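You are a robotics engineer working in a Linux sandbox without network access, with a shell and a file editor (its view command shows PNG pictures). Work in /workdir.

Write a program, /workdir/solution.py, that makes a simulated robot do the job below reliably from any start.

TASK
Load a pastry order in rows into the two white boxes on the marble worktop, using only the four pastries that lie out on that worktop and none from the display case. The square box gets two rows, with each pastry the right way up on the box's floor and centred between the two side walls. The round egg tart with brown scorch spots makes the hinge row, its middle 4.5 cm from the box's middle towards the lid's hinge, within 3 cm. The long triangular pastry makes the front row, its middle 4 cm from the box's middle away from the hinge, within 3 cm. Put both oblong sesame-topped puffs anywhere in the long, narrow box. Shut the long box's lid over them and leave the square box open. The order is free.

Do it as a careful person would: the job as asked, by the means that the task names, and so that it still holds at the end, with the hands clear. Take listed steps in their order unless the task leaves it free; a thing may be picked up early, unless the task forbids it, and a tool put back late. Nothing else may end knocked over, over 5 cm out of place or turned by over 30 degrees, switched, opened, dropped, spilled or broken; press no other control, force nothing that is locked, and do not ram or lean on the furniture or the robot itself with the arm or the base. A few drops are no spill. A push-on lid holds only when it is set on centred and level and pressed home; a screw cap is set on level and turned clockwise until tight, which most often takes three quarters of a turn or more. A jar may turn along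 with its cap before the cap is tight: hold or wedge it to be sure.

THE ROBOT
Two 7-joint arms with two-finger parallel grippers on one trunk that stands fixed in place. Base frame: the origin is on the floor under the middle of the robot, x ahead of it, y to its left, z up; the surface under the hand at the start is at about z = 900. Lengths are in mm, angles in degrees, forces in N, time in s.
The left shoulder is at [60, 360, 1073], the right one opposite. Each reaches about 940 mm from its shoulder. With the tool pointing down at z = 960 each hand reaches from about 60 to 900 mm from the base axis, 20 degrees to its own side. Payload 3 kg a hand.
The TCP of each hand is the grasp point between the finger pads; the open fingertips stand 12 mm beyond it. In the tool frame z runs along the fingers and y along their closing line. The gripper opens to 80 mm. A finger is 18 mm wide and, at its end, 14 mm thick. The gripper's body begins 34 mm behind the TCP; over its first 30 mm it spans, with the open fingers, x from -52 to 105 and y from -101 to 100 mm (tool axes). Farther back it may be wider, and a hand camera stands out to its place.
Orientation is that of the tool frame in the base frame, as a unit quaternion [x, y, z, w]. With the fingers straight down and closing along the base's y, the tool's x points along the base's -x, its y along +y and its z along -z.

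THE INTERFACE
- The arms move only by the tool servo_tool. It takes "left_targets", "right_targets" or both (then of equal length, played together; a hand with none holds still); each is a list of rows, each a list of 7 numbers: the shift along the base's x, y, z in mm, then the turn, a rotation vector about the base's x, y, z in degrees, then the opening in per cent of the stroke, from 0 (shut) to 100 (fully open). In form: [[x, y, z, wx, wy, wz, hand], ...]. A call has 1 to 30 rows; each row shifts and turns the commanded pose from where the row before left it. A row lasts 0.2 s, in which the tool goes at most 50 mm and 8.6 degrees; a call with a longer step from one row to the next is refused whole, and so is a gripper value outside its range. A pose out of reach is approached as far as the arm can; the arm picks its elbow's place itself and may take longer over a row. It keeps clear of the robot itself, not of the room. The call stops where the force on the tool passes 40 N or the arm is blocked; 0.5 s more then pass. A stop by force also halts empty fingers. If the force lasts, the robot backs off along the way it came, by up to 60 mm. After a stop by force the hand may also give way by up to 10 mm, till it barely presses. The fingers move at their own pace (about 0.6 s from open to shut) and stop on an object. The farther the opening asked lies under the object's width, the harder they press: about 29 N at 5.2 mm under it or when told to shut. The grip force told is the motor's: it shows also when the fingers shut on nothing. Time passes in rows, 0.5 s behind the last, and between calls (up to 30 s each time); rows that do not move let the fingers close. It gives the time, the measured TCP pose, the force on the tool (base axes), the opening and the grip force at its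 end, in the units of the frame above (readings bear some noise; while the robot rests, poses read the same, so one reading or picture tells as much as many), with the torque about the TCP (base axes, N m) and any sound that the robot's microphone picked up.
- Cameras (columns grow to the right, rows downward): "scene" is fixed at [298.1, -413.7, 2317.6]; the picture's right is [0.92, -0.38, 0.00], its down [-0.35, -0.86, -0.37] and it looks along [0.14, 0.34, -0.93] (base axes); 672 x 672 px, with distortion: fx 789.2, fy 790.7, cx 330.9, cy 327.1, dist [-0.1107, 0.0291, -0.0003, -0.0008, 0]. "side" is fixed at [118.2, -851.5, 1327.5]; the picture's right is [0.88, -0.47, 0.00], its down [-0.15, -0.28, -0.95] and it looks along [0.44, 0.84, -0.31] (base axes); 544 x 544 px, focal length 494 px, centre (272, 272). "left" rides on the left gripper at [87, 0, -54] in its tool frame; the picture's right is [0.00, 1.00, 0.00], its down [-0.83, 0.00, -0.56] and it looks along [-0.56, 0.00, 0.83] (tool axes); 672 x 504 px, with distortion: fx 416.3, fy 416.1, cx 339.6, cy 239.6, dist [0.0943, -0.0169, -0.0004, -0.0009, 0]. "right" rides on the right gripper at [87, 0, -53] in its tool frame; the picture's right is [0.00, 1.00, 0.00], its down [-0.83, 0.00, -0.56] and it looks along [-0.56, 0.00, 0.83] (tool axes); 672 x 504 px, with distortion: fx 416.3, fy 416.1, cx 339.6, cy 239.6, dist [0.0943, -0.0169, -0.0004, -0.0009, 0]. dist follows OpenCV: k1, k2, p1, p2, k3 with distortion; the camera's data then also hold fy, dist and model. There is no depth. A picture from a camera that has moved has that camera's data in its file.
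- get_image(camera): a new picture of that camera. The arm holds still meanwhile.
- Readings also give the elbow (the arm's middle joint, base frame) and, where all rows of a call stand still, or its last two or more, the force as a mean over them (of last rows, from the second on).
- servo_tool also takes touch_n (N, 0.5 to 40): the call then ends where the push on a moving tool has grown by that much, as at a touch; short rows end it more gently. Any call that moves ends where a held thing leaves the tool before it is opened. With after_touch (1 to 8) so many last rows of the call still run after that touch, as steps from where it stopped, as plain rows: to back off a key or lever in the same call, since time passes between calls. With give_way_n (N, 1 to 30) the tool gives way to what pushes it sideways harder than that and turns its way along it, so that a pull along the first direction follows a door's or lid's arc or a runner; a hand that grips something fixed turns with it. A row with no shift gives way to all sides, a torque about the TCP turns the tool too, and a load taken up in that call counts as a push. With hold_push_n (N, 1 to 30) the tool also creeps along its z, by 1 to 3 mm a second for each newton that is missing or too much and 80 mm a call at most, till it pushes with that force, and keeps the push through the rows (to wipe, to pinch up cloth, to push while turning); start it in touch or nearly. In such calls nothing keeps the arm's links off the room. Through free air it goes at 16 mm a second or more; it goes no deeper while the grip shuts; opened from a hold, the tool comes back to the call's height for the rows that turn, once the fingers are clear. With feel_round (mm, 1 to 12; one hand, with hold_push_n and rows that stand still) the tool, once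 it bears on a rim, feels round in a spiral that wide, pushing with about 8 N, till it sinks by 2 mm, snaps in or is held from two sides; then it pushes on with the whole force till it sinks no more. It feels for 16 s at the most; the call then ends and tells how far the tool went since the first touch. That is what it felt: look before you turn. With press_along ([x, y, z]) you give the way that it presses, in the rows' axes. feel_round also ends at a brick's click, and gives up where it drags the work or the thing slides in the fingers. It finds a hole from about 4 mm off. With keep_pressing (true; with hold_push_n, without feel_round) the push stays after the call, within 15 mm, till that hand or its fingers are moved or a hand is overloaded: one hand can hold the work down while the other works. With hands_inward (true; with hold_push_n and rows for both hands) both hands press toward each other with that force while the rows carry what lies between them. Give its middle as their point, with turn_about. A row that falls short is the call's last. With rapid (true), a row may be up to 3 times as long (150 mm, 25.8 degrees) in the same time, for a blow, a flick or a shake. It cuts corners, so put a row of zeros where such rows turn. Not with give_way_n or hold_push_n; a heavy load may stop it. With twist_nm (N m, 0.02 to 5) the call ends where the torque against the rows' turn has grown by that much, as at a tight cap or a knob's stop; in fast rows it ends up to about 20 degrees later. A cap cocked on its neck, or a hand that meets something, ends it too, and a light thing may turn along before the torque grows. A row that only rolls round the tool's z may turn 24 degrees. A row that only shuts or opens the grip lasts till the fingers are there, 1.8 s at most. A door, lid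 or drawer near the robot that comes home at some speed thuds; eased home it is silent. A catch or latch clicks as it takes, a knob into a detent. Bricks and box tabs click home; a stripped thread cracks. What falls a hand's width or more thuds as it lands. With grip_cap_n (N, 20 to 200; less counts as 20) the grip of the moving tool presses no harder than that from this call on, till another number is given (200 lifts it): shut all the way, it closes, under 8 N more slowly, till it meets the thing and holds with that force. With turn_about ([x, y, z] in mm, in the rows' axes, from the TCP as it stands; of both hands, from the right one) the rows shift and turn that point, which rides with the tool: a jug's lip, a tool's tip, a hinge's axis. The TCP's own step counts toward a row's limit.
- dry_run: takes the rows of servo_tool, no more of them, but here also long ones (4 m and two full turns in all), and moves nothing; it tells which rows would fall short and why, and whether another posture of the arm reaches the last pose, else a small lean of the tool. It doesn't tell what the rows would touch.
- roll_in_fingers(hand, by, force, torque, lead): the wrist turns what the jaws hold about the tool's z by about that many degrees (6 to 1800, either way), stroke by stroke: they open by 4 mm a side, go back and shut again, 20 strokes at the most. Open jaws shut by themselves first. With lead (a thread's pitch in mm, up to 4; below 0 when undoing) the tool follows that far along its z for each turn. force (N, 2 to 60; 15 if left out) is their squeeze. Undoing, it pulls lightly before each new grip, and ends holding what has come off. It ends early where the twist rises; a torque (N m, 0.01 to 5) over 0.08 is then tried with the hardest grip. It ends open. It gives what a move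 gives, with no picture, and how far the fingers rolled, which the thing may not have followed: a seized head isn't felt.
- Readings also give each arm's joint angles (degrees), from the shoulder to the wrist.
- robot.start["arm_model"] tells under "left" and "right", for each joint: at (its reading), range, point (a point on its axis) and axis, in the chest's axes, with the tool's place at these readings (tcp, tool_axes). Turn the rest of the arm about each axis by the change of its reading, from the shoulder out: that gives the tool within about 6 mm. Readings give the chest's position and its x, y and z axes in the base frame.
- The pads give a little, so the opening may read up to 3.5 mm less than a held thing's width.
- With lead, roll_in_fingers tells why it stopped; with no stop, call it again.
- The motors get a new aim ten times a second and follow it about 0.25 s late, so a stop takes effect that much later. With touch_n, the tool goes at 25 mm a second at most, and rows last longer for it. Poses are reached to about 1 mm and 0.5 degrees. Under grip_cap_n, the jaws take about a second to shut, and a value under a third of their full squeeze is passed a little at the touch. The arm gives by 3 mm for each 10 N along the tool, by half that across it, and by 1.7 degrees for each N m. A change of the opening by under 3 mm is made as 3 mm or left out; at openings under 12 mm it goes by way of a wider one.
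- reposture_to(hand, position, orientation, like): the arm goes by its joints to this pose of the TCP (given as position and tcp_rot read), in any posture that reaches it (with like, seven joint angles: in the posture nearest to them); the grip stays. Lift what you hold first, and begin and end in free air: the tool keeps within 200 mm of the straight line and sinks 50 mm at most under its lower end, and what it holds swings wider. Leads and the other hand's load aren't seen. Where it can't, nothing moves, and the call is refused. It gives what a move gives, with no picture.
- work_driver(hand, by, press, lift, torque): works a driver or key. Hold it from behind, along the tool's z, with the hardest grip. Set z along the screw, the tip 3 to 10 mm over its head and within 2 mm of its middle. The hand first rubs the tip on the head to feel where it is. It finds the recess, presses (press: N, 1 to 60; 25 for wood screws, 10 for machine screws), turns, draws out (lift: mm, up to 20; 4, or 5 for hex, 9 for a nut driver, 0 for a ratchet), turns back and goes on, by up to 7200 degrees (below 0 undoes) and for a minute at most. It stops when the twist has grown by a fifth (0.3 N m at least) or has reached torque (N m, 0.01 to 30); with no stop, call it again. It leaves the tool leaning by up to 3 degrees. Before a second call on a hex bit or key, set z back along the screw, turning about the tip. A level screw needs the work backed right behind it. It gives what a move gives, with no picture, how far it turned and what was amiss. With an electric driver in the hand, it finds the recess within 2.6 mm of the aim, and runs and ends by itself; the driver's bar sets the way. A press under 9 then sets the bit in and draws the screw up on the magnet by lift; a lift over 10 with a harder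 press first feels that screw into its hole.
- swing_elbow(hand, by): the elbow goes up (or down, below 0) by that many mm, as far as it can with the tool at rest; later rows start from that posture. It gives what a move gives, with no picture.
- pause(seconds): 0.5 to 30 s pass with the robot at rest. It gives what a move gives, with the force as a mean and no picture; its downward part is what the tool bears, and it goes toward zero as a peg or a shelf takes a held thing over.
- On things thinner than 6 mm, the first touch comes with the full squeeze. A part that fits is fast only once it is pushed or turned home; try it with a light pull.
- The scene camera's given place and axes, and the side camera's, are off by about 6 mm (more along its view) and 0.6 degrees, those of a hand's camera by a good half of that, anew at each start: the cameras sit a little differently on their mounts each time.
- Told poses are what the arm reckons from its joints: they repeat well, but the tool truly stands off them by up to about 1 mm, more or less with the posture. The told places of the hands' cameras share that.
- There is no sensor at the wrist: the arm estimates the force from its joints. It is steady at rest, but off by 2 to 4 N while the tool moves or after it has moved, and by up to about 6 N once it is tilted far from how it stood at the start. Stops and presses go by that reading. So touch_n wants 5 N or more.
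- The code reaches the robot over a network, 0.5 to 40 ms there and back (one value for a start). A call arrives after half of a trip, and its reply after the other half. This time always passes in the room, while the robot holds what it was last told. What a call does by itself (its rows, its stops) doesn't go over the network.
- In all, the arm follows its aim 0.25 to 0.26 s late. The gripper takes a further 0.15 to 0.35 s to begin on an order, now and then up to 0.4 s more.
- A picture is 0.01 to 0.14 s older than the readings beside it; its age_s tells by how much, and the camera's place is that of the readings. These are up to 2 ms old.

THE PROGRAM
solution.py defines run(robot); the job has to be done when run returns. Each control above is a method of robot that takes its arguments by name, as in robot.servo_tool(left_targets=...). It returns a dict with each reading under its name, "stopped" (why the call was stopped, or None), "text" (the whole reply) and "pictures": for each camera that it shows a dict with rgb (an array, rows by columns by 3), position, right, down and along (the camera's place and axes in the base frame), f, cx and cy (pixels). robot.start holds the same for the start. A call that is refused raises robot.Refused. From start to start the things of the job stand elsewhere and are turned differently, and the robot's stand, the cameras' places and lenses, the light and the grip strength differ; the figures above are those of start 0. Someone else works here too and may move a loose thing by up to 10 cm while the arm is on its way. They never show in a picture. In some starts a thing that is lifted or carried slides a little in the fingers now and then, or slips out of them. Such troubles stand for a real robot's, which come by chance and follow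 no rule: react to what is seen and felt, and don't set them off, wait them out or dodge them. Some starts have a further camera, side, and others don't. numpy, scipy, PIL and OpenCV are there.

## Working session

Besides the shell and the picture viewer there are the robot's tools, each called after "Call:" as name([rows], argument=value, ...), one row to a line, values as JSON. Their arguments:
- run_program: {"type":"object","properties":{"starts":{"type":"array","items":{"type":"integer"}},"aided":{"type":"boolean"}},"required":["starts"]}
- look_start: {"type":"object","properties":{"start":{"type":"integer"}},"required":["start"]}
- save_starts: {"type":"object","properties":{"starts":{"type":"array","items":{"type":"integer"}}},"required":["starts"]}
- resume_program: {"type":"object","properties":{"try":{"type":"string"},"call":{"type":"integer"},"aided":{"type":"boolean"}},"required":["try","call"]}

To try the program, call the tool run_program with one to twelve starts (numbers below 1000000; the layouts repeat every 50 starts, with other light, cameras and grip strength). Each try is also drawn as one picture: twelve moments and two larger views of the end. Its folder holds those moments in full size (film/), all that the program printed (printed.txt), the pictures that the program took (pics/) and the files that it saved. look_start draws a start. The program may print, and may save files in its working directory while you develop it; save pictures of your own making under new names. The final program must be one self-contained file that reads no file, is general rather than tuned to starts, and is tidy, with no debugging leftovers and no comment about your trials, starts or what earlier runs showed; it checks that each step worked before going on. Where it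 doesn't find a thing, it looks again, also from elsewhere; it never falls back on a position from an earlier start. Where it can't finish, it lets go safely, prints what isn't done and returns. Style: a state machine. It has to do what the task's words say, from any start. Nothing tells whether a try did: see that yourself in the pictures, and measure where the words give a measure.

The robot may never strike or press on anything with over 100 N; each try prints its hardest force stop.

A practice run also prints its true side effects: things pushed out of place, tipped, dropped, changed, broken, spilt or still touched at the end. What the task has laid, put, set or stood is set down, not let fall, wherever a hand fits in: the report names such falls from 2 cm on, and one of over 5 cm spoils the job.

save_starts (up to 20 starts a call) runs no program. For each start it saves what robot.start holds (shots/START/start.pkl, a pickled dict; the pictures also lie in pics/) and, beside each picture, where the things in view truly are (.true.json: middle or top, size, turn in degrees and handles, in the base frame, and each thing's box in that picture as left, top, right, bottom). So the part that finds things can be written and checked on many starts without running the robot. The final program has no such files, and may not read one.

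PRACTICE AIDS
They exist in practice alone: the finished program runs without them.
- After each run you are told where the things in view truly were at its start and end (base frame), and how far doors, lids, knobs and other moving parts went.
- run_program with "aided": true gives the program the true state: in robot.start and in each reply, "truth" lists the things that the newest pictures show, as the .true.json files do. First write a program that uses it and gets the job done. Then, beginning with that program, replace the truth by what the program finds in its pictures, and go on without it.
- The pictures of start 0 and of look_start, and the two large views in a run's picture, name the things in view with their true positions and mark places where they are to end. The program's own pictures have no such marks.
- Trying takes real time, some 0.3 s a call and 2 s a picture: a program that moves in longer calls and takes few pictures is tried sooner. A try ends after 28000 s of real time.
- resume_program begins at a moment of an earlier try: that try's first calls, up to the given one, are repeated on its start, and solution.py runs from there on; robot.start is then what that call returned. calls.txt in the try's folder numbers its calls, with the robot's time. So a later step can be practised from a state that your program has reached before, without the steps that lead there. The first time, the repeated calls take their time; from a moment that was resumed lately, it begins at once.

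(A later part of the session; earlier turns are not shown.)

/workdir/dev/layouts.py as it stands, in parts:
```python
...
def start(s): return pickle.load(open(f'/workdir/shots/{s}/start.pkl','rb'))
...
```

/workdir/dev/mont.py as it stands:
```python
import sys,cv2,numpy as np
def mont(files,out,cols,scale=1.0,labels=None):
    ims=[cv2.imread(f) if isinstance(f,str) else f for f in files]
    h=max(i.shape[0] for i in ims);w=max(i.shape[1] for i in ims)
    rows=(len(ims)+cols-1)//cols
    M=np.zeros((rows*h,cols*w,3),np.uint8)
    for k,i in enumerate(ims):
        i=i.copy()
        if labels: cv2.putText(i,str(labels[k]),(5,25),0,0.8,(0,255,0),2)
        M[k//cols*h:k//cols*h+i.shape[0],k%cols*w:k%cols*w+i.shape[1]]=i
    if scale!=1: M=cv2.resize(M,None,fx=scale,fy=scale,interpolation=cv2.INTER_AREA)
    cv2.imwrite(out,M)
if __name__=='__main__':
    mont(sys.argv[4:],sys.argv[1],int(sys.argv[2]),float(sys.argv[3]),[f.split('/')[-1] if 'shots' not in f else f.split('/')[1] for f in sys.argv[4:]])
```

Call:
run_program(starts=[0], aided=true)

```text
start 0: the program ran to its end; ended at 51 s after 38 calls; force stops 0; side effects: none; picture: runs/003_start0/film.png
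truly, at the start (base frame, mm): portuguese egg tart middle [656.0, 321.0, 915.0], turned -117.0 degrees; four-tart box top [636.0, 88.0, 901.0], turned -86.0 degrees; curry puff middle [471.0, 408.0, 918.0], turned -86.0 degrees; sesame pork puff middle [664.0, -48.0, 919.0], turned -162.0 degrees; long puff box top [705.0, -308.0, 901.0], turned -86.0 degrees; sesame pork puff middle [474.0, -285.0, 919.0], turned -87.0 degrees; long puff box lid middle [762.0, -304.0, 1008.0], turned to 98.0 degrees (shut 0.0, open 115.0); four-tart box lid middle [767.0, 97.0, 1038.0], turned to 115.0 degrees (shut 0.0, open 115.0); four-tart box middle [636.0, 88.0, 925.0], turned -86.0 degrees; long puff box middle [705.0, -308.0, 926.0], turned -86.0 degrees
truly, at the end (base frame, mm): portuguese egg tart middle [656.0, 321.0, 915.0], turned -117.0 degrees; four-tart box top [636.0, 88.0, 901.0], turned -86.0 degrees; curry puff middle [471.0, 408.0, 918.0], turned -86.0 degrees; sesame pork puff middle [664.0, -48.0, 919.0], turned -162.0 degrees; long puff box top [705.0, -308.0, 901.0], turned -86.0 degrees; sesame pork puff middle [474.0, -285.0, 919.0], turned -87.0 degrees; long puff box lid middle [762.0, -304.0, 1008.0], turned to 98.0 degrees (shut 0.0, open 115.0); four-tart box middle [636.0, 88.0, 925.0], turned -86.0 degrees; four-tart box lid middle [767.0, 97.0, 1038.0], turned to 115.0 degrees (shut 0.0, open 115.0)
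truly, parts that move: long puff box lid turns from 0 (shut) to 115 (open) degrees: 98 at the start, 98 to 98 on the way, 98 at the end; four-tart box lid turns from 0 (shut) to 115 (open) degrees: 115 at the start, 115 to 115 on the way, 115 at the end
.6, 1.8, 1.5] q [90.2, -98.5, -64.5, 140.2, -75.5, 112.8, -208.9] t 16.5
left go [ 500  408 1100] err [-31.3 -20.3 -77.8] [ 0.1 -0.1 99.8] F [0.7, 2.3, 1.2] q [90.2, -98.5, -64.5, 140.2, -75.4, 112.7, -208.8] t 17.2
left go [ 696.2  321.  1012.5] err [-226.1   65.5   10.1] [ 29.  -24.1  96.1] F [0.1, 1.0, -0.3] q [90.8, -98.0, -64.5, 139.6, -75.1, 113.0, -209.1] t 17.9
left go [571.3 321.  992.4] err [-102.    64.8   30.3] [-29.7  25.8  96.1] F [0.5, 1.7, -0.3] q [91.2, -98.7, -64.3, 139.7, -75.4, 113.7, -208.8] t 18.7
left go [ 500  300 1200] err [ -29.8   84.4 -176.2] [ 0.5  0.1 99.3] F [0.9, 1.7, -0.5] q [91.5, -98.6, -64.2, 139.5, -75.2, 113.6, -208.6] t 19.4
right go [ 514.2 -285.  1016.5] err [-0.  -0.4 -0.5] [-0.   0.1  0.3] F [0.7, -0.6, -0.5] q [3.6, 8.7, 4.2, 113.6, 3.5, 90.5, 6.6] t 21.2
right go [ 389.3 -285.   996.4] err [5.9 0.4 0.7] [-0.   3.1 -0.3] F [0.3, 0.8, 0.6] q [-34.6, -83.1, 70.7, 173.6, 87.3, 57.8, -34.0] t 24.4
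right go [ 474 -285 1100] err [-0.1 -1.2  0. ] [ 0.2  0.1 -0.2] F [0.3, 0.3, 0.1] q [-68.6, -59.7, 59.8, 134.4, 48.4, 87.8, -30.3] t 25.9
right go [ 624. -308. 1125.] err [-0.1  0.5  0.3] [0.1 0.  0.3] F [0.4, 1.1, -0.2] q [-98.1, -47.3, 80.0, 105.5, 46.5, 86.7, -26.5] t 27.2
right go [ 714. -308. 1141.] err [-4.3  0.2 -1. ] [-0.3 -1.5  0.1] F [-0.8, -0.1, 1.3] q [-155.4, -57.2, 113.7, 34.0, 48.6, 128.3, -9.4] t 28.6
right go [ 600 -300 1200] err [-0.9  0.  -0.1] [ 0.3 -0.1  0.1] F [0.8, 0.6, 0.7] q [-93.9, -45.4, 71.7, 100.9, 43.1, 95.0, -24.6] t 30.3
right go [ 648.2 -406.4 1138. ] err [ 0.9  0.7 -0.1] [-0.1 -0.1  0.1] F [0.2, 1.7, 1.4] q [-110.3, -26.4, 90.7, 104.2, 37.3, 76.4, -88.5] t 32.6
right go [ 500 -300 1200] err [-0.4 -1.  -0.9] [-0.2 -0.1 -0.3] F [1.9, 0.9, 0.9] q [-77.3, -55.8, 55.2, 118.4, 43.2, 98.3, -30.1] t 35.0
left go [ 500  200 1150] err [ -30.2  181.5 -125.4] [ 0.8 -0.5 98.8] F [1.1, 0.3, 1.2] q [92.2, -98.8, -63.9, 139.7, -75.6, 114.2, -208.5] t 35.7
right go [ 500.   -87.1 1261.9] err [-0.1 -0.6 -0.6] [-0.   0.1  0.1] F [0.9, -1.5, 3.0] q [-48.5, -32.9, 48.3, 121.7, 79.3, 92.9, -101.2] t 39.2
left go [ 500  200 1150] err [-0.5 -1.1  0.1] [ 0.3 -0.3 -0. ] F [1.1, 1.1, 0.9] q [95.7, -40.4, -59.5, 122.6, -34.7, 82.3, -41.3] t 44.7
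left go [ 500  200 1150] err [-0.3 -0.2 -0.4] [-0.1 -0.1  0. ] F [1.0, -0.2, 1.2] q [77.2, -26.8, -48.8, 124.1, -20.6, 75.1, 37.0] t 47.8
left go [ 500  200 1150] err [ 0.   0.1 -0.3] [-0.  -0.2 -0.2] F [-0.2, 0.8, 0.4] q [56.1, -19.8, -31.9, 124.7, -10.9, 72.5, 118.8] t 50.9
```

```bash
cd /workdir; ls runs/003_start0 runs/003_start0/pics; cut -c1-600 runs/003_start0/printed.txt | head -70; head -8 runs/003_start0/calls.txt | cut -c1-300
```

```text
runs/003_start0:
calls.txt
film
film.png
log.pkl
pics
printed.txt
solution.py

runs/003_start0/pics:
000_left.json
000_left.png
000_right.json
000_right.png
000_scene.json
000_scene.png
000_side.json
000_side.png
003_left.json
003_left.png
006_left.json
006_left.png
009_left.json
009_left.png
011_left.json
011_left.png
013_left.json
013_left.png
016_left.json
016_left.png
018_left.json
018_left.png
022_right.json
022_right.png
024_right.json
024_right.png
028_right.json
028_right.png
030_right.json
030_right.png
034_right.json
034_right.png
039_right.json
039_right.png
042_right.json
042_right.png
046_right.json
046_right.png
dict_keys(['stopped', 'text', 'time_s', 'left_position', 'left_tcp_rot', 'left_ft_force', 'left_ft_torque', 'left_finger_gap', 'left_grasp_force', 'left_joint angles', 'left_elbow', 'right_position', 'right_tcp_rot', 'right_ft_force', 'right_ft_torque', 'right_finger_gap', 'right_grasp_force', 'right_joint angles', 'right_elbow', 'chest position', 'chest axes', 'truth', 'pictures', 'arm_model'])
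[{'name': 'portuguese egg tart', 'centre': [656.0, 321.0, 915.0], 'size': [72.0, 72.0, 31.0], 'yaw': -117.0, 'tilt': 0, 'foot_top_z': [900.0, 931.0]}, {'name': 'four-tart box', 'top': [636.0, 88.0, 901.0], 'size': [172.0, 172.0], 'yaw': -86.0}, {'name': 'curry puff', 'centre': [471.0, 408.0, 918.0], 'size': [155.0, 76.0, 36.0], 'yaw': -86.0, 'tilt': 0, 'foot_top_z': [900.0, 936.0]}, {'name': 'sesame pork puff', 'centre': [664.0, -48.0, 919.0], 'size': [91.0, 47.0, 39.0], 'yaw': -162.0, 'tilt': 0, 'foot_top_z': [900.0, 939.0]}, {'name': 'long puff box', 'top': [705.0, -308.0, 901.0], 'size': [1
left go [ 560  400 1200] err [ 0.2 -1.3  0.3] [0.  0.  0.1] F [0.5, -0.1, 1.0] q [1.4, -11.0, -5.3, 111.8, -1.0, 79.1, -3.5] t 2.3
time_s: 2.3
left_position: [560.2, 398.7, 1200.3]
left_tcp_rot: [-0.001, 1.0, 0.0, 0.0]
left_ft_force: [0.5, -0.1, 1.0]
left_ft_torque: [-0.01, 0.05, -0.14]
left_finger_gap: 80.0
left_grasp_force: 0.2
left_joint angles: [1.4, -11.0, -5.3, 111.8, -1.0, 79.1, -3.5]
left_elbow: [79.9, 367.1, 1399.0]
right_position: [500.9, -224.1, 1237.1]
right_tcp_rot: [0.0, 1.0, 0.002, 0.001]
right_ft_force: [0.5, 0.5, 0.4]
right_ft_torque: [-0.06, 0.1, -0.02]
right_finger_gap: 80.0
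right_grasp_force: 0.1
right_joint angles: [6.9, -17.9, 8.6, 113.2, 2.8, 84.3, 14.8]
right_elbow: [39.2, -349.9, 1399.1]
left joints allow a turn about the tool's z of: [210.0, -120.0]
chest position: [0.1, 0.0, 1073.0]
chest axes: [[1.0, 0.0, 0.0], [0.0, 1.0, 0.0], [0.0, 0.0, 1.0]]
dict_keys(['stopped', 'text', 'time_s', 'left_position', 'left_tcp_rot', 'left_ft_force', 'left_ft_torque', 'left_finger_gap', 'left_grasp_force', 'left_joint angles', 'left_elbow', 'right_position', 'right_tcp_rot', 'right_ft_force', 'right_ft_torque', 'right_finger_gap', 'right_grasp_force', 'right_joint angles', 'right_elbow', "left joints allow a turn about the tool's z of", 'chest position', 'chest axes', 'truth', 'pictures']) dict_keys([])
left go [ 451.6  408.  1021.7] err [ 0.7  1.5 -0.1] [0.  0.  0.1] F [0.6, -1.1, 2.2] q [-0.5, -23.2, -6.6, 150.4, -3.3, 52.8, -4.6] t 4.8
left go [ 471.   427.4 1021.7] err [-0.6 -0.4  0.3] [-0.1 -0.1 -0.4] F [-1.2, -0.7, 0.7] q [13.2, -20.8, -22.2, 146.9, -9.5, 52.8, -92.3] t 7.9
left go [ 471.   388.6 1021.7] err [-2.1  2.6  0.4] [ 0.2 -0.  10.3] F [1.3, 0.8, 1.0] q [89.9, -98.6, -64.4, 140.2, -75.5, 112.9, -208.7] t 14.3
taken dict_keys(['stopped', 'text', 'taken', 'truth', 'pictures'])
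left go [ 511.2  408.  1015.5] err [-41.9 -18.2   6.6] [ 28.8 -24.   97.2] F [0.7, 1.9, 0.7] q [90.1, -98.5, -64.5, 140.1, -75.5, 112.8, -208.6] t 15.8
left go [386.3 408.  995.4] err [ 82.7 -19.3  26.7] [-30.2  25.4  96.4] F [0.6, 1.8, 1.5] q [90.2, -98.5, -64.5, 140.2, -75.5, 112.8, -208.9] t 16.5
left go [ 500  408 1100] err [-31.3 -20.3 -77.8] [ 0.1 -0.1 99.8] F [0.7, 2.3, 1.2] q [90.2, -98.5, -64.5, 140.2, -75.4, 112.7, -208.8] t 17.2
left go [ 696.2  321.  1012.5] err [-226.1   65.5   10.1] [ 29.  -24.1  96.1] F [0.1, 1.0, -0.3] q [90.8, -98.0, -64.5, 139.6, -75.1, 113.0, -209.1] t 17.9
left go [571.3 321.  992.4] err [-102.    64.8   30.3] [-29.7  25.8  96.1] F [0.5, 1.7, -0.3] q [91.2, -98.7, -64.3, 139.7, -75.4, 113.7, -208.8] t 18.7
left go [ 500  300 1200] err [ -29.8   84.4 -176.2] [ 0.5  0.1 99.3] F [0.9, 1.7, -0.5] q [91.5, -98.6, -64.2, 139.5, -75.2, 113.6, -208.6] t 19.4
right go [ 514.2 -285.  1016.5] err [-0.  -0.4 -0.5] [-0.   0.1  0.3] F [0.7, -0.6, -0.5] q [3.6, 8.7, 4.2, 113.6, 3.5, 90.5, 6.6] t 21.2
right go [ 389.3 -285.   996.4] err [5.9 0.4 0.7] [-0.   3.1 -0.3] F [0.3, 0.8, 0.6] q [-34.6, -83.1, 70.7, 173.6, 87.3, 57.8, -34.0] t 24.4
right go [ 474 -285 1100] err [-0.1 -1.2  0. ] [ 0.2  0.1 -0.2] F [0.3, 0.3, 0.1] q [-68.6, -59.7, 59.8, 134.4, 48.4, 87.8, -30.3] t 25.9
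right go [ 624. -308. 1125.] err [-0.1  0.5  0.3] [0.1 0.  0.3] F [0.4, 1.1, -0.2] q [-98.1, -47.3, 80.0, 105.5, 46.5, 86.7, -26.5] t 27.2
right go [ 714. -308. 1141.] err [-4.3  0.2 -1. ] [-0.3 -1.5  0.1] F [-0.8, -0.1, 1.3] q [-155.4, -57.2, 113.7, 34.0, 48.6, 128.3, -9.4] t 28.6
right go [ 600 -300 1200] err [-0.9  0.  -0.1] [ 0.3 -0.1  0.1] F [0.8, 0.6, 0.7] q [-93.9, -45.4, 71.7, 100.9, 43.1, 95.0, -24.6] t 30.3
right go [ 648.2 -406.4 1138. ] err [ 0.9  0.7 -0.1] [-0.1 -0.1  0.1] F [0.2, 1.7, 1.4] q [-110.3, -26.4, 90.7, 104.2, 37.3, 76.4, -88.5] t 32.6
right go [ 500 -300 1200] err [-0.4 -1.  -0.9] [-0.2 -0.1 -0.3] F [1.9, 0.9, 0.9] q [-77.3, -55.8, 55.2, 118.4, 43.2, 98.3, -30.1] t 35.0
left go [ 500  200 1150] err [ -30.2  181.5 -125.4] [ 0.8 -0.5 98.8] F [1.1, 0.3, 1.2] q [92.2, -98.8, -63.9, 139.7, -75.6, 114.2, -208.5] t 35.7
right go [ 500.   -87.1 1261.9] err [-0.1 -0.6 -0.6] [-0.   0.1  0.1] F [0.9, -1.5, 3.0] q [-48.5, -32.9, 48.3, 121.7, 79.3, 92.9, -101.2] t 39.2
left go [ 500  200 1150] err [-0.5 -1.1  0.1] [ 0.3 -0.3 -0. ] F [1.1, 1.1, 0.9] q [95.7, -40.4, -59.5, 122.6, -34.7, 82.3, -41.3] t 44.7
left go [ 500  200 1150] err [-0.3 -0.2 -0.4] [-0.1 -0.1  0. ] F [1.0, -0.2, 1.2] q [77.2, -26.8, -48.8, 124.1, -20.6, 75.1, 37.0] t 47.8
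left go [ 500  200 1150] err [ 0.   0.1 -0.3] [-0.  -0.2 -0.2] F [-0.2, 0.8, 0.4] q [56.1, -19.8, -31.9, 124.7, -10.9, 72.5, 118.8] t 50.9
1 2.3 s servo_tool
2 4.8 s servo_tool
3 4.8 s get_image
4 7.9 s servo_tool
5 7.9 s get_image
6 14.3 s servo_tool
7 14.3 s get_image
8 15.8 s servo_tool
```

```bash
cd /workdir; P=runs/003_start0/pics; python3 dev/mont.py dev/m1.png 3 1 $P/003_left.png $P/006_left.png $P/009_left.png $P/022_right.png $P/024_right.png $P/028_right.png $P/030_right.png $P/034_right.png $P/039_right.png
```

```text
(no output)
```

View /workdir/dev/m1.png

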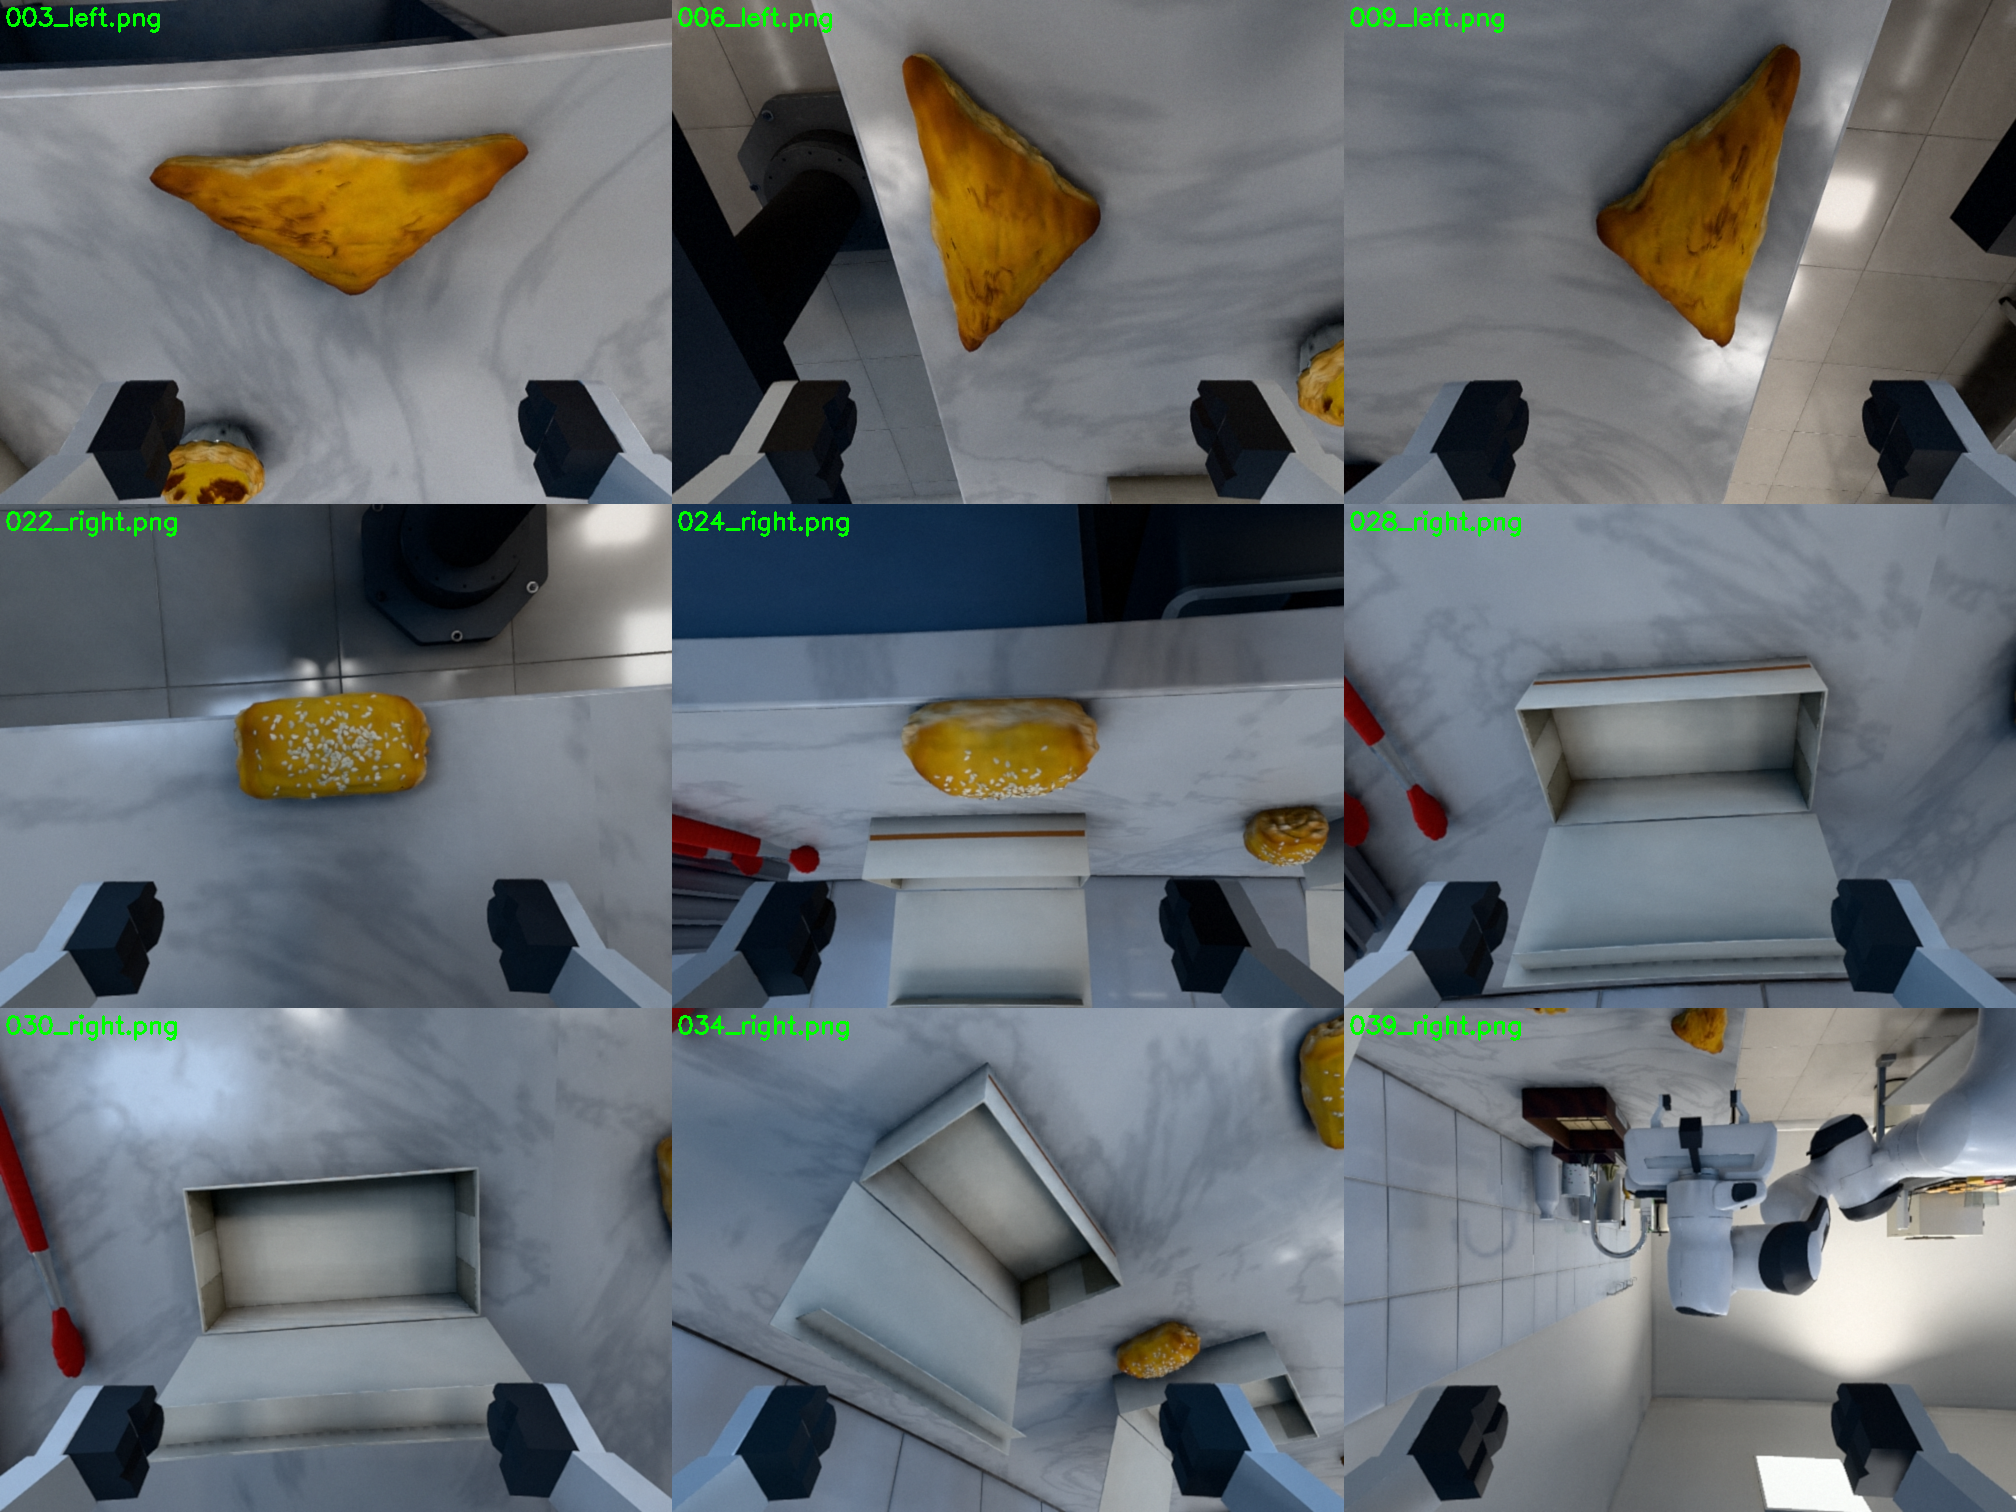

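```bash
cd /workdir; cat > dev/cam.py <<'E'
import numpy as np,cv2
def proj(p,X):
    X=np.atleast_2d(X)-p['position'];z=X@p['along'];x=X@p['right']/z;y=X@p['down']/z
    if 'dist' in p:
        k1,k2,p1,p2,k3=p['dist'];r=x*x+y*y;g=1+r*(k1+r*(k2+r*k3))
        x,y=x*g+2*p1*x*y+p2*(r+2*x*x),y*g+p1*(r+2*y*y)+2*p2*x*y
    return np.stack([p['cx']+p['f']*x,p['cy']+p.get('fy',p['f'])*y],-1)
def ortho(p,o,u,v,ur,vr,sc):
    a=np.arange(ur[0],ur[1],1/sc);b=np.arange(vr[0],vr[1],1/sc)
    A,B=np.meshgrid(a,b);X=np.array(o)+A[...,None]*np.array(u)+B[...,None]*np.array(v)
    m=proj(p,X.reshape(-1,3)).reshape(len(b),len(a),2).astype(np.float32)
    return cv2.remap(np.ascontiguousarray(p['rgb'][:,:,::-1]),m[...,0],m[...,1],cv2.INTER_CUBIC)
def grid(im,ur,vr,sc,step=20):
    for a in range(int(np.ceil(ur[0]/step))*step,ur[1],step):
        x=int((a-ur[0])*sc);im[::4,x]=(0,255,0);cv2.putText(im,str(a),(x,12),0,0.4,(0,0,255),1)
    for a in range(int(np.ceil(vr[0]/step))*step,vr[1],step):
        y=int((a-vr[0])*sc);im[y,::4]=(0,255,0);cv2.putText(im,str(a),(0,y),0,0.4,(0,0,255),1)
    return im
E
python3 - <<'E'
import sys,pickle;sys.path.insert(0,'dev')
from cam import *;from mont import mont
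from scipy.spatial.transform import Rotation as Rot
L=pickle.load(open('runs/003_start0/log.pkl','rb'))
ims=[]
for cam,tag,r,last in L:
    if tag.startswith('hand'):
        p=r['pictures'][cam];R=Rot.from_quat(last['left_tcp_rot']).as_matrix();o=np.array(last['left_position'])
        print(tag,R.T@(p['position']-o),last['left_joint angles'])
        u=R[:,0] if tag=='hand y' else R[:,1]
        ims.append(grid(ortho(p,o,u,R[:,2],(-130,130),(-290,30),2.5),(-130,130),(-290,30),2.5))
mont(ims,'dev/m1.png',3)
E
```

```text
hand y [ 558.1015389    56.22495965 -201.71345069] [92.1, -98.7, -63.9, 139.7, -75.5, 114.1, -208.5]
hand x [-379.30694199    0.39305801  -70.54600816] [95.7, -40.4, -59.5, 122.6, -34.7, 82.3, -41.3]
hand -x [380.99820106  -1.27184781 -68.59820106] [56.1, -19.8, -31.9, 124.7, -10.9, 72.5, 118.8]
```

View /workdir/dev/m1.png

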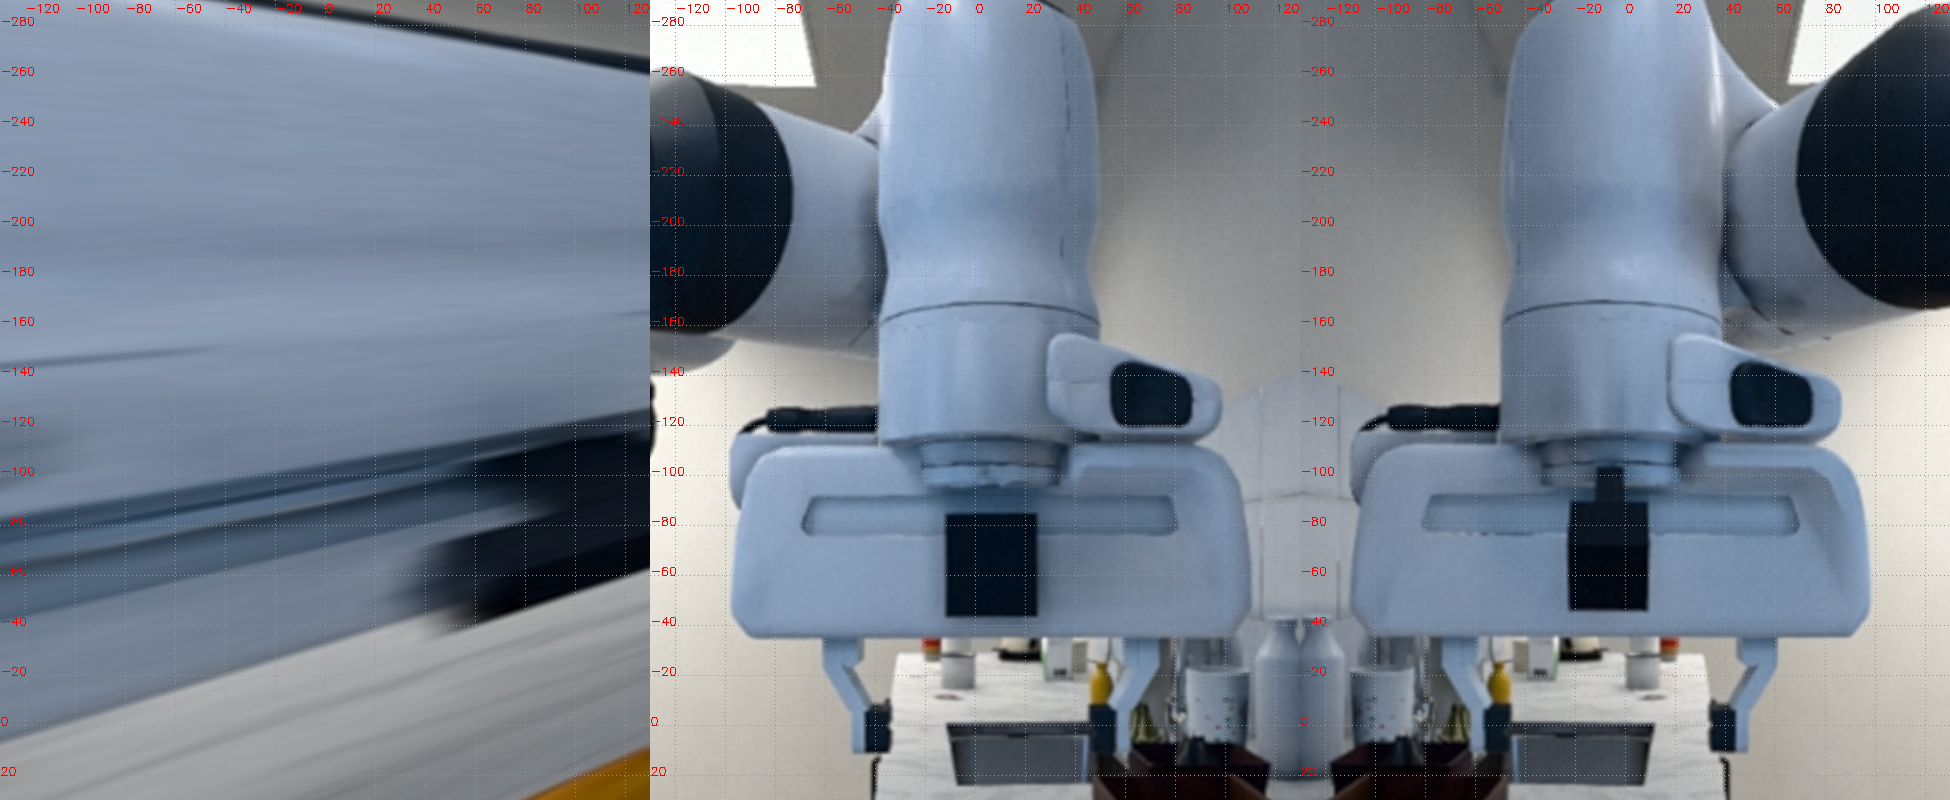

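```bash
cd /workdir
python3 - <<'E'
import sys;sys.path.insert(0,'dev')
from layouts import *;from mont import mont
from scipy.spatial.transform import Rotation as Rot
np.set_printoptions(precision=3,suppress=True,linewidth=200)
ims=[]
for s in range(0,40,4):
    st=start(s)
    for h in('left','right'):
        p=st['pictures'][h];R=Rot.from_quat(st[h+'_tcp_rot']).as_matrix();o=np.array(st[h+'_position'])
        print(s,h,R.T@(p['position']-o),R.T@p['along'],R.T@p['right'],p['f'],p['fy'],p['cx'],p['cy'],p['dist'],p['rgb'].shape,st[h+'_finger_gap'])
    p=st['pictures']['scene'];print('   scene',p['f'],p['rgb'].shape, st['pictures']['side']['position'],st['arm_model']['left']['point'][0],st['arm_model']['right']['range'][6])
    ims.append(st['pictures']['left']['rgb'][300:,:,::-1])
mont(ims,'dev/m1.png',2)
E
```

```text
0 left [ 85.898   0.872 -52.6  ] [-0.562 -0.001  0.827] [-0.001  1.    -0.   ] 416.3 416.1 339.6 239.6 [ 0.094 -0.017 -0.    -0.001  0.   ] (504, 672, 3) 80.0
0 right [ 87.494   0.013 -53.275] [-0.562 -0.001  0.827] [-0.001  1.     0.001] 416.3 416.1 339.6 239.6 [ 0.094 -0.017 -0.    -0.001  0.   ] (504, 672, 3) 80.0
   scene 789.2 (672, 672, 3) [ 118.2 -851.5 1327.5] [60.0, 360.0, 0.0] [-209.0, 119.0]
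4 left [ 85.303   0.559 -52.2  ] [-0.562  0.003  0.827] [ 0.002  1.    -0.003] 416.3 416.1 339.6 239.6 [ 0.094 -0.017 -0.    -0.001  0.   ] (504, 672, 3) 79.9
4 right [ 87.5   0.  -53.2] [-0.562  0.003  0.827] [ 0.002  1.    -0.003] 416.3 416.1 339.6 239.6 [ 0.094 -0.017 -0.    -0.001  0.   ] (504, 672, 3) 79.9
   scene 812.6 (672, 672, 3) [ 901.3  956.8 1384.8] [60.0, 360.0, 0.0] [-209.0, 119.0]
8 left [ 85.8   0.5 -52.6] [-0.562 -0.001  0.827] [-0.001  1.     0.   ] 416.3 416.1 339.6 239.6 [ 0.094 -0.017 -0.    -0.001  0.   ] (504, 672, 3) 80.0
8 right [ 88.094   0.23  -53.176] [-0.562 -0.001  0.827] [-0.     1.     0.001] 416.3 416.1 339.6 239.6 [ 0.094 -0.017 -0.    -0.001  0.   ] (504, 672, 3) 80.0
   scene 582.0 (672, 672, 3) [ 220.4 -580.8 1435.6] [60.0, 360.0, 0.0] [-209.0, 119.0]
12 left [ 85.201   0.63  -52.5  ] [-0.561  0.     0.828] [-0.  1. -0.] 416.3 416.1 339.6 239.6 [ 0.094 -0.017 -0.    -0.001  0.   ] (504, 672, 3) 80.0
12 right [ 87.5     0.175 -53.2  ] [-0.561 -0.001  0.828] [-0.002  1.     0.001] 416.3 416.1 339.6 239.6 [ 0.094 -0.017 -0.    -0.001  0.   ] (504, 672, 3) 80.0
   scene 485.8 (672, 672, 3) [ 434.5 -827.1 1240.9] [60.0, 360.0, 0.0] [-209.0, 119.0]
16 left [ 85.4   0.4 -52. ] [-0.563  0.001  0.827] [ 0.001  1.    -0.001] 416.3 416.1 339.6 239.6 [ 0.094 -0.017 -0.    -0.001  0.   ] (504, 672, 3) 80.0
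16 right [ 87.5  -0.1 -53.3] [-0.563 -0.     0.827] [0. 1. 0.] 416.3 416.1 339.6 239.6 [ 0.094 -0.017 -0.    -0.001  0.   ] (504, 672, 3) 80.0
   scene 540.0 (672, 672, 3) [ 647.4 1121.  1275.1] [60.0, 360.0, 0.0] [-209.0, 119.0]
20 left [ 85.5   0.8 -52.3] [-0.563  0.001  0.827] [ 0.001  1.    -0.   ] 416.3 416.1 339.6 239.6 [ 0.094 -0.017 -0.    -0.001  0.   ] (504, 672, 3) 80.0
20 right [ 87.7  -0.3 -53.7] [-0.563  0.001  0.827] [ 0.002  1.    -0.   ] 416.3 416.1 339.6 239.6 [ 0.094 -0.017 -0.    -0.001  0.   ] (504, 672, 3) 80.0
   scene 520.3 (672, 672, 3) [ 168.7  992.7 1251.1] [60.0, 360.0, 0.0] [-209.0, 119.0]
24 left [ 85.5     0.605 -52.399] [-0.564 -0.002  0.826] [0.001 1.    0.003] 416.3 416.1 339.6 239.6 [ 0.094 -0.017 -0.    -0.001  0.   ] (504, 672, 3) 79.9
24 right [ 87.6  -0.1 -53.4] [-0.563 -0.001  0.826] [0.    1.    0.002] 416.3 416.1 339.6 239.6 [ 0.094 -0.017 -0.    -0.001  0.   ] (504, 672, 3) 79.9
   scene 565.8 (672, 672, 3) [ 630.4 -784.3 1311.4] [60.0, 360.0, 0.0] [-209.0, 119.0]
28 left [ 85.6   0.9 -52.4] [-0.562  0.001  0.827] [ 0.001  1.    -0.001] 416.3 416.1 339.6 239.6 [ 0.094 -0.017 -0.    -0.001  0.   ] (504, 672, 3) 79.9
28 right [ 87.393  -0.1   -53.375] [-0.563  0.002  0.827] [ 0.     1.    -0.001] 416.3 416.1 339.6 239.6 [ 0.094 -0.017 -0.    -0.001  0.   ] (504, 672, 3) 79.9
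   scene 714.4 (672, 672, 3) [ -18.2 -714.3 1323.3] [60.0, 360.0, 0.0] [-209.0, 119.0]
32 left [ 85.699   0.571 -52.6  ] [-0.563  0.     0.827] [ 0.  1. -0.] 416.3 416.1 339.6 239.6 [ 0.094 -0.017 -0.    -0.001  0.   ] (504, 672, 3) 80.0
32 right [ 87.5     0.275 -53.4  ] [-0.562 -0.     0.827] [-0.001  1.    -0.   ] 416.3 416.1 339.6 239.6 [ 0.094 -0.017 -0.    -0.001  0.   ] (504, 672, 3) 80.0
   scene 812.6 (672, 672, 3) [ -96.5  821.1 1323.4] [60.0, 360.0, 0.0] [-209.0, 119.0]
36 left [ 85.296   0.5   -52.271] [-0.562  0.001  0.827] [ 0.001  1.    -0.001] 416.3 416.1 339.6 239.6 [ 0.094 -0.017 -0.    -0.001  0.   ] (504, 672, 3) 80.1
36 right [ 87.6   0.  -53.6] [-0.562 -0.     0.827] [0. 1. 0.] 416.3 416.1 339.6 239.6 [ 0.094 -0.017 -0.    -0.001  0.   ] (504, 672, 3) 80.1
   scene 536.2 (672, 672, 3) [ 191.   920.7 1417.4] [60.0, 360.0, 0.0] [-209.0, 119.0]
```

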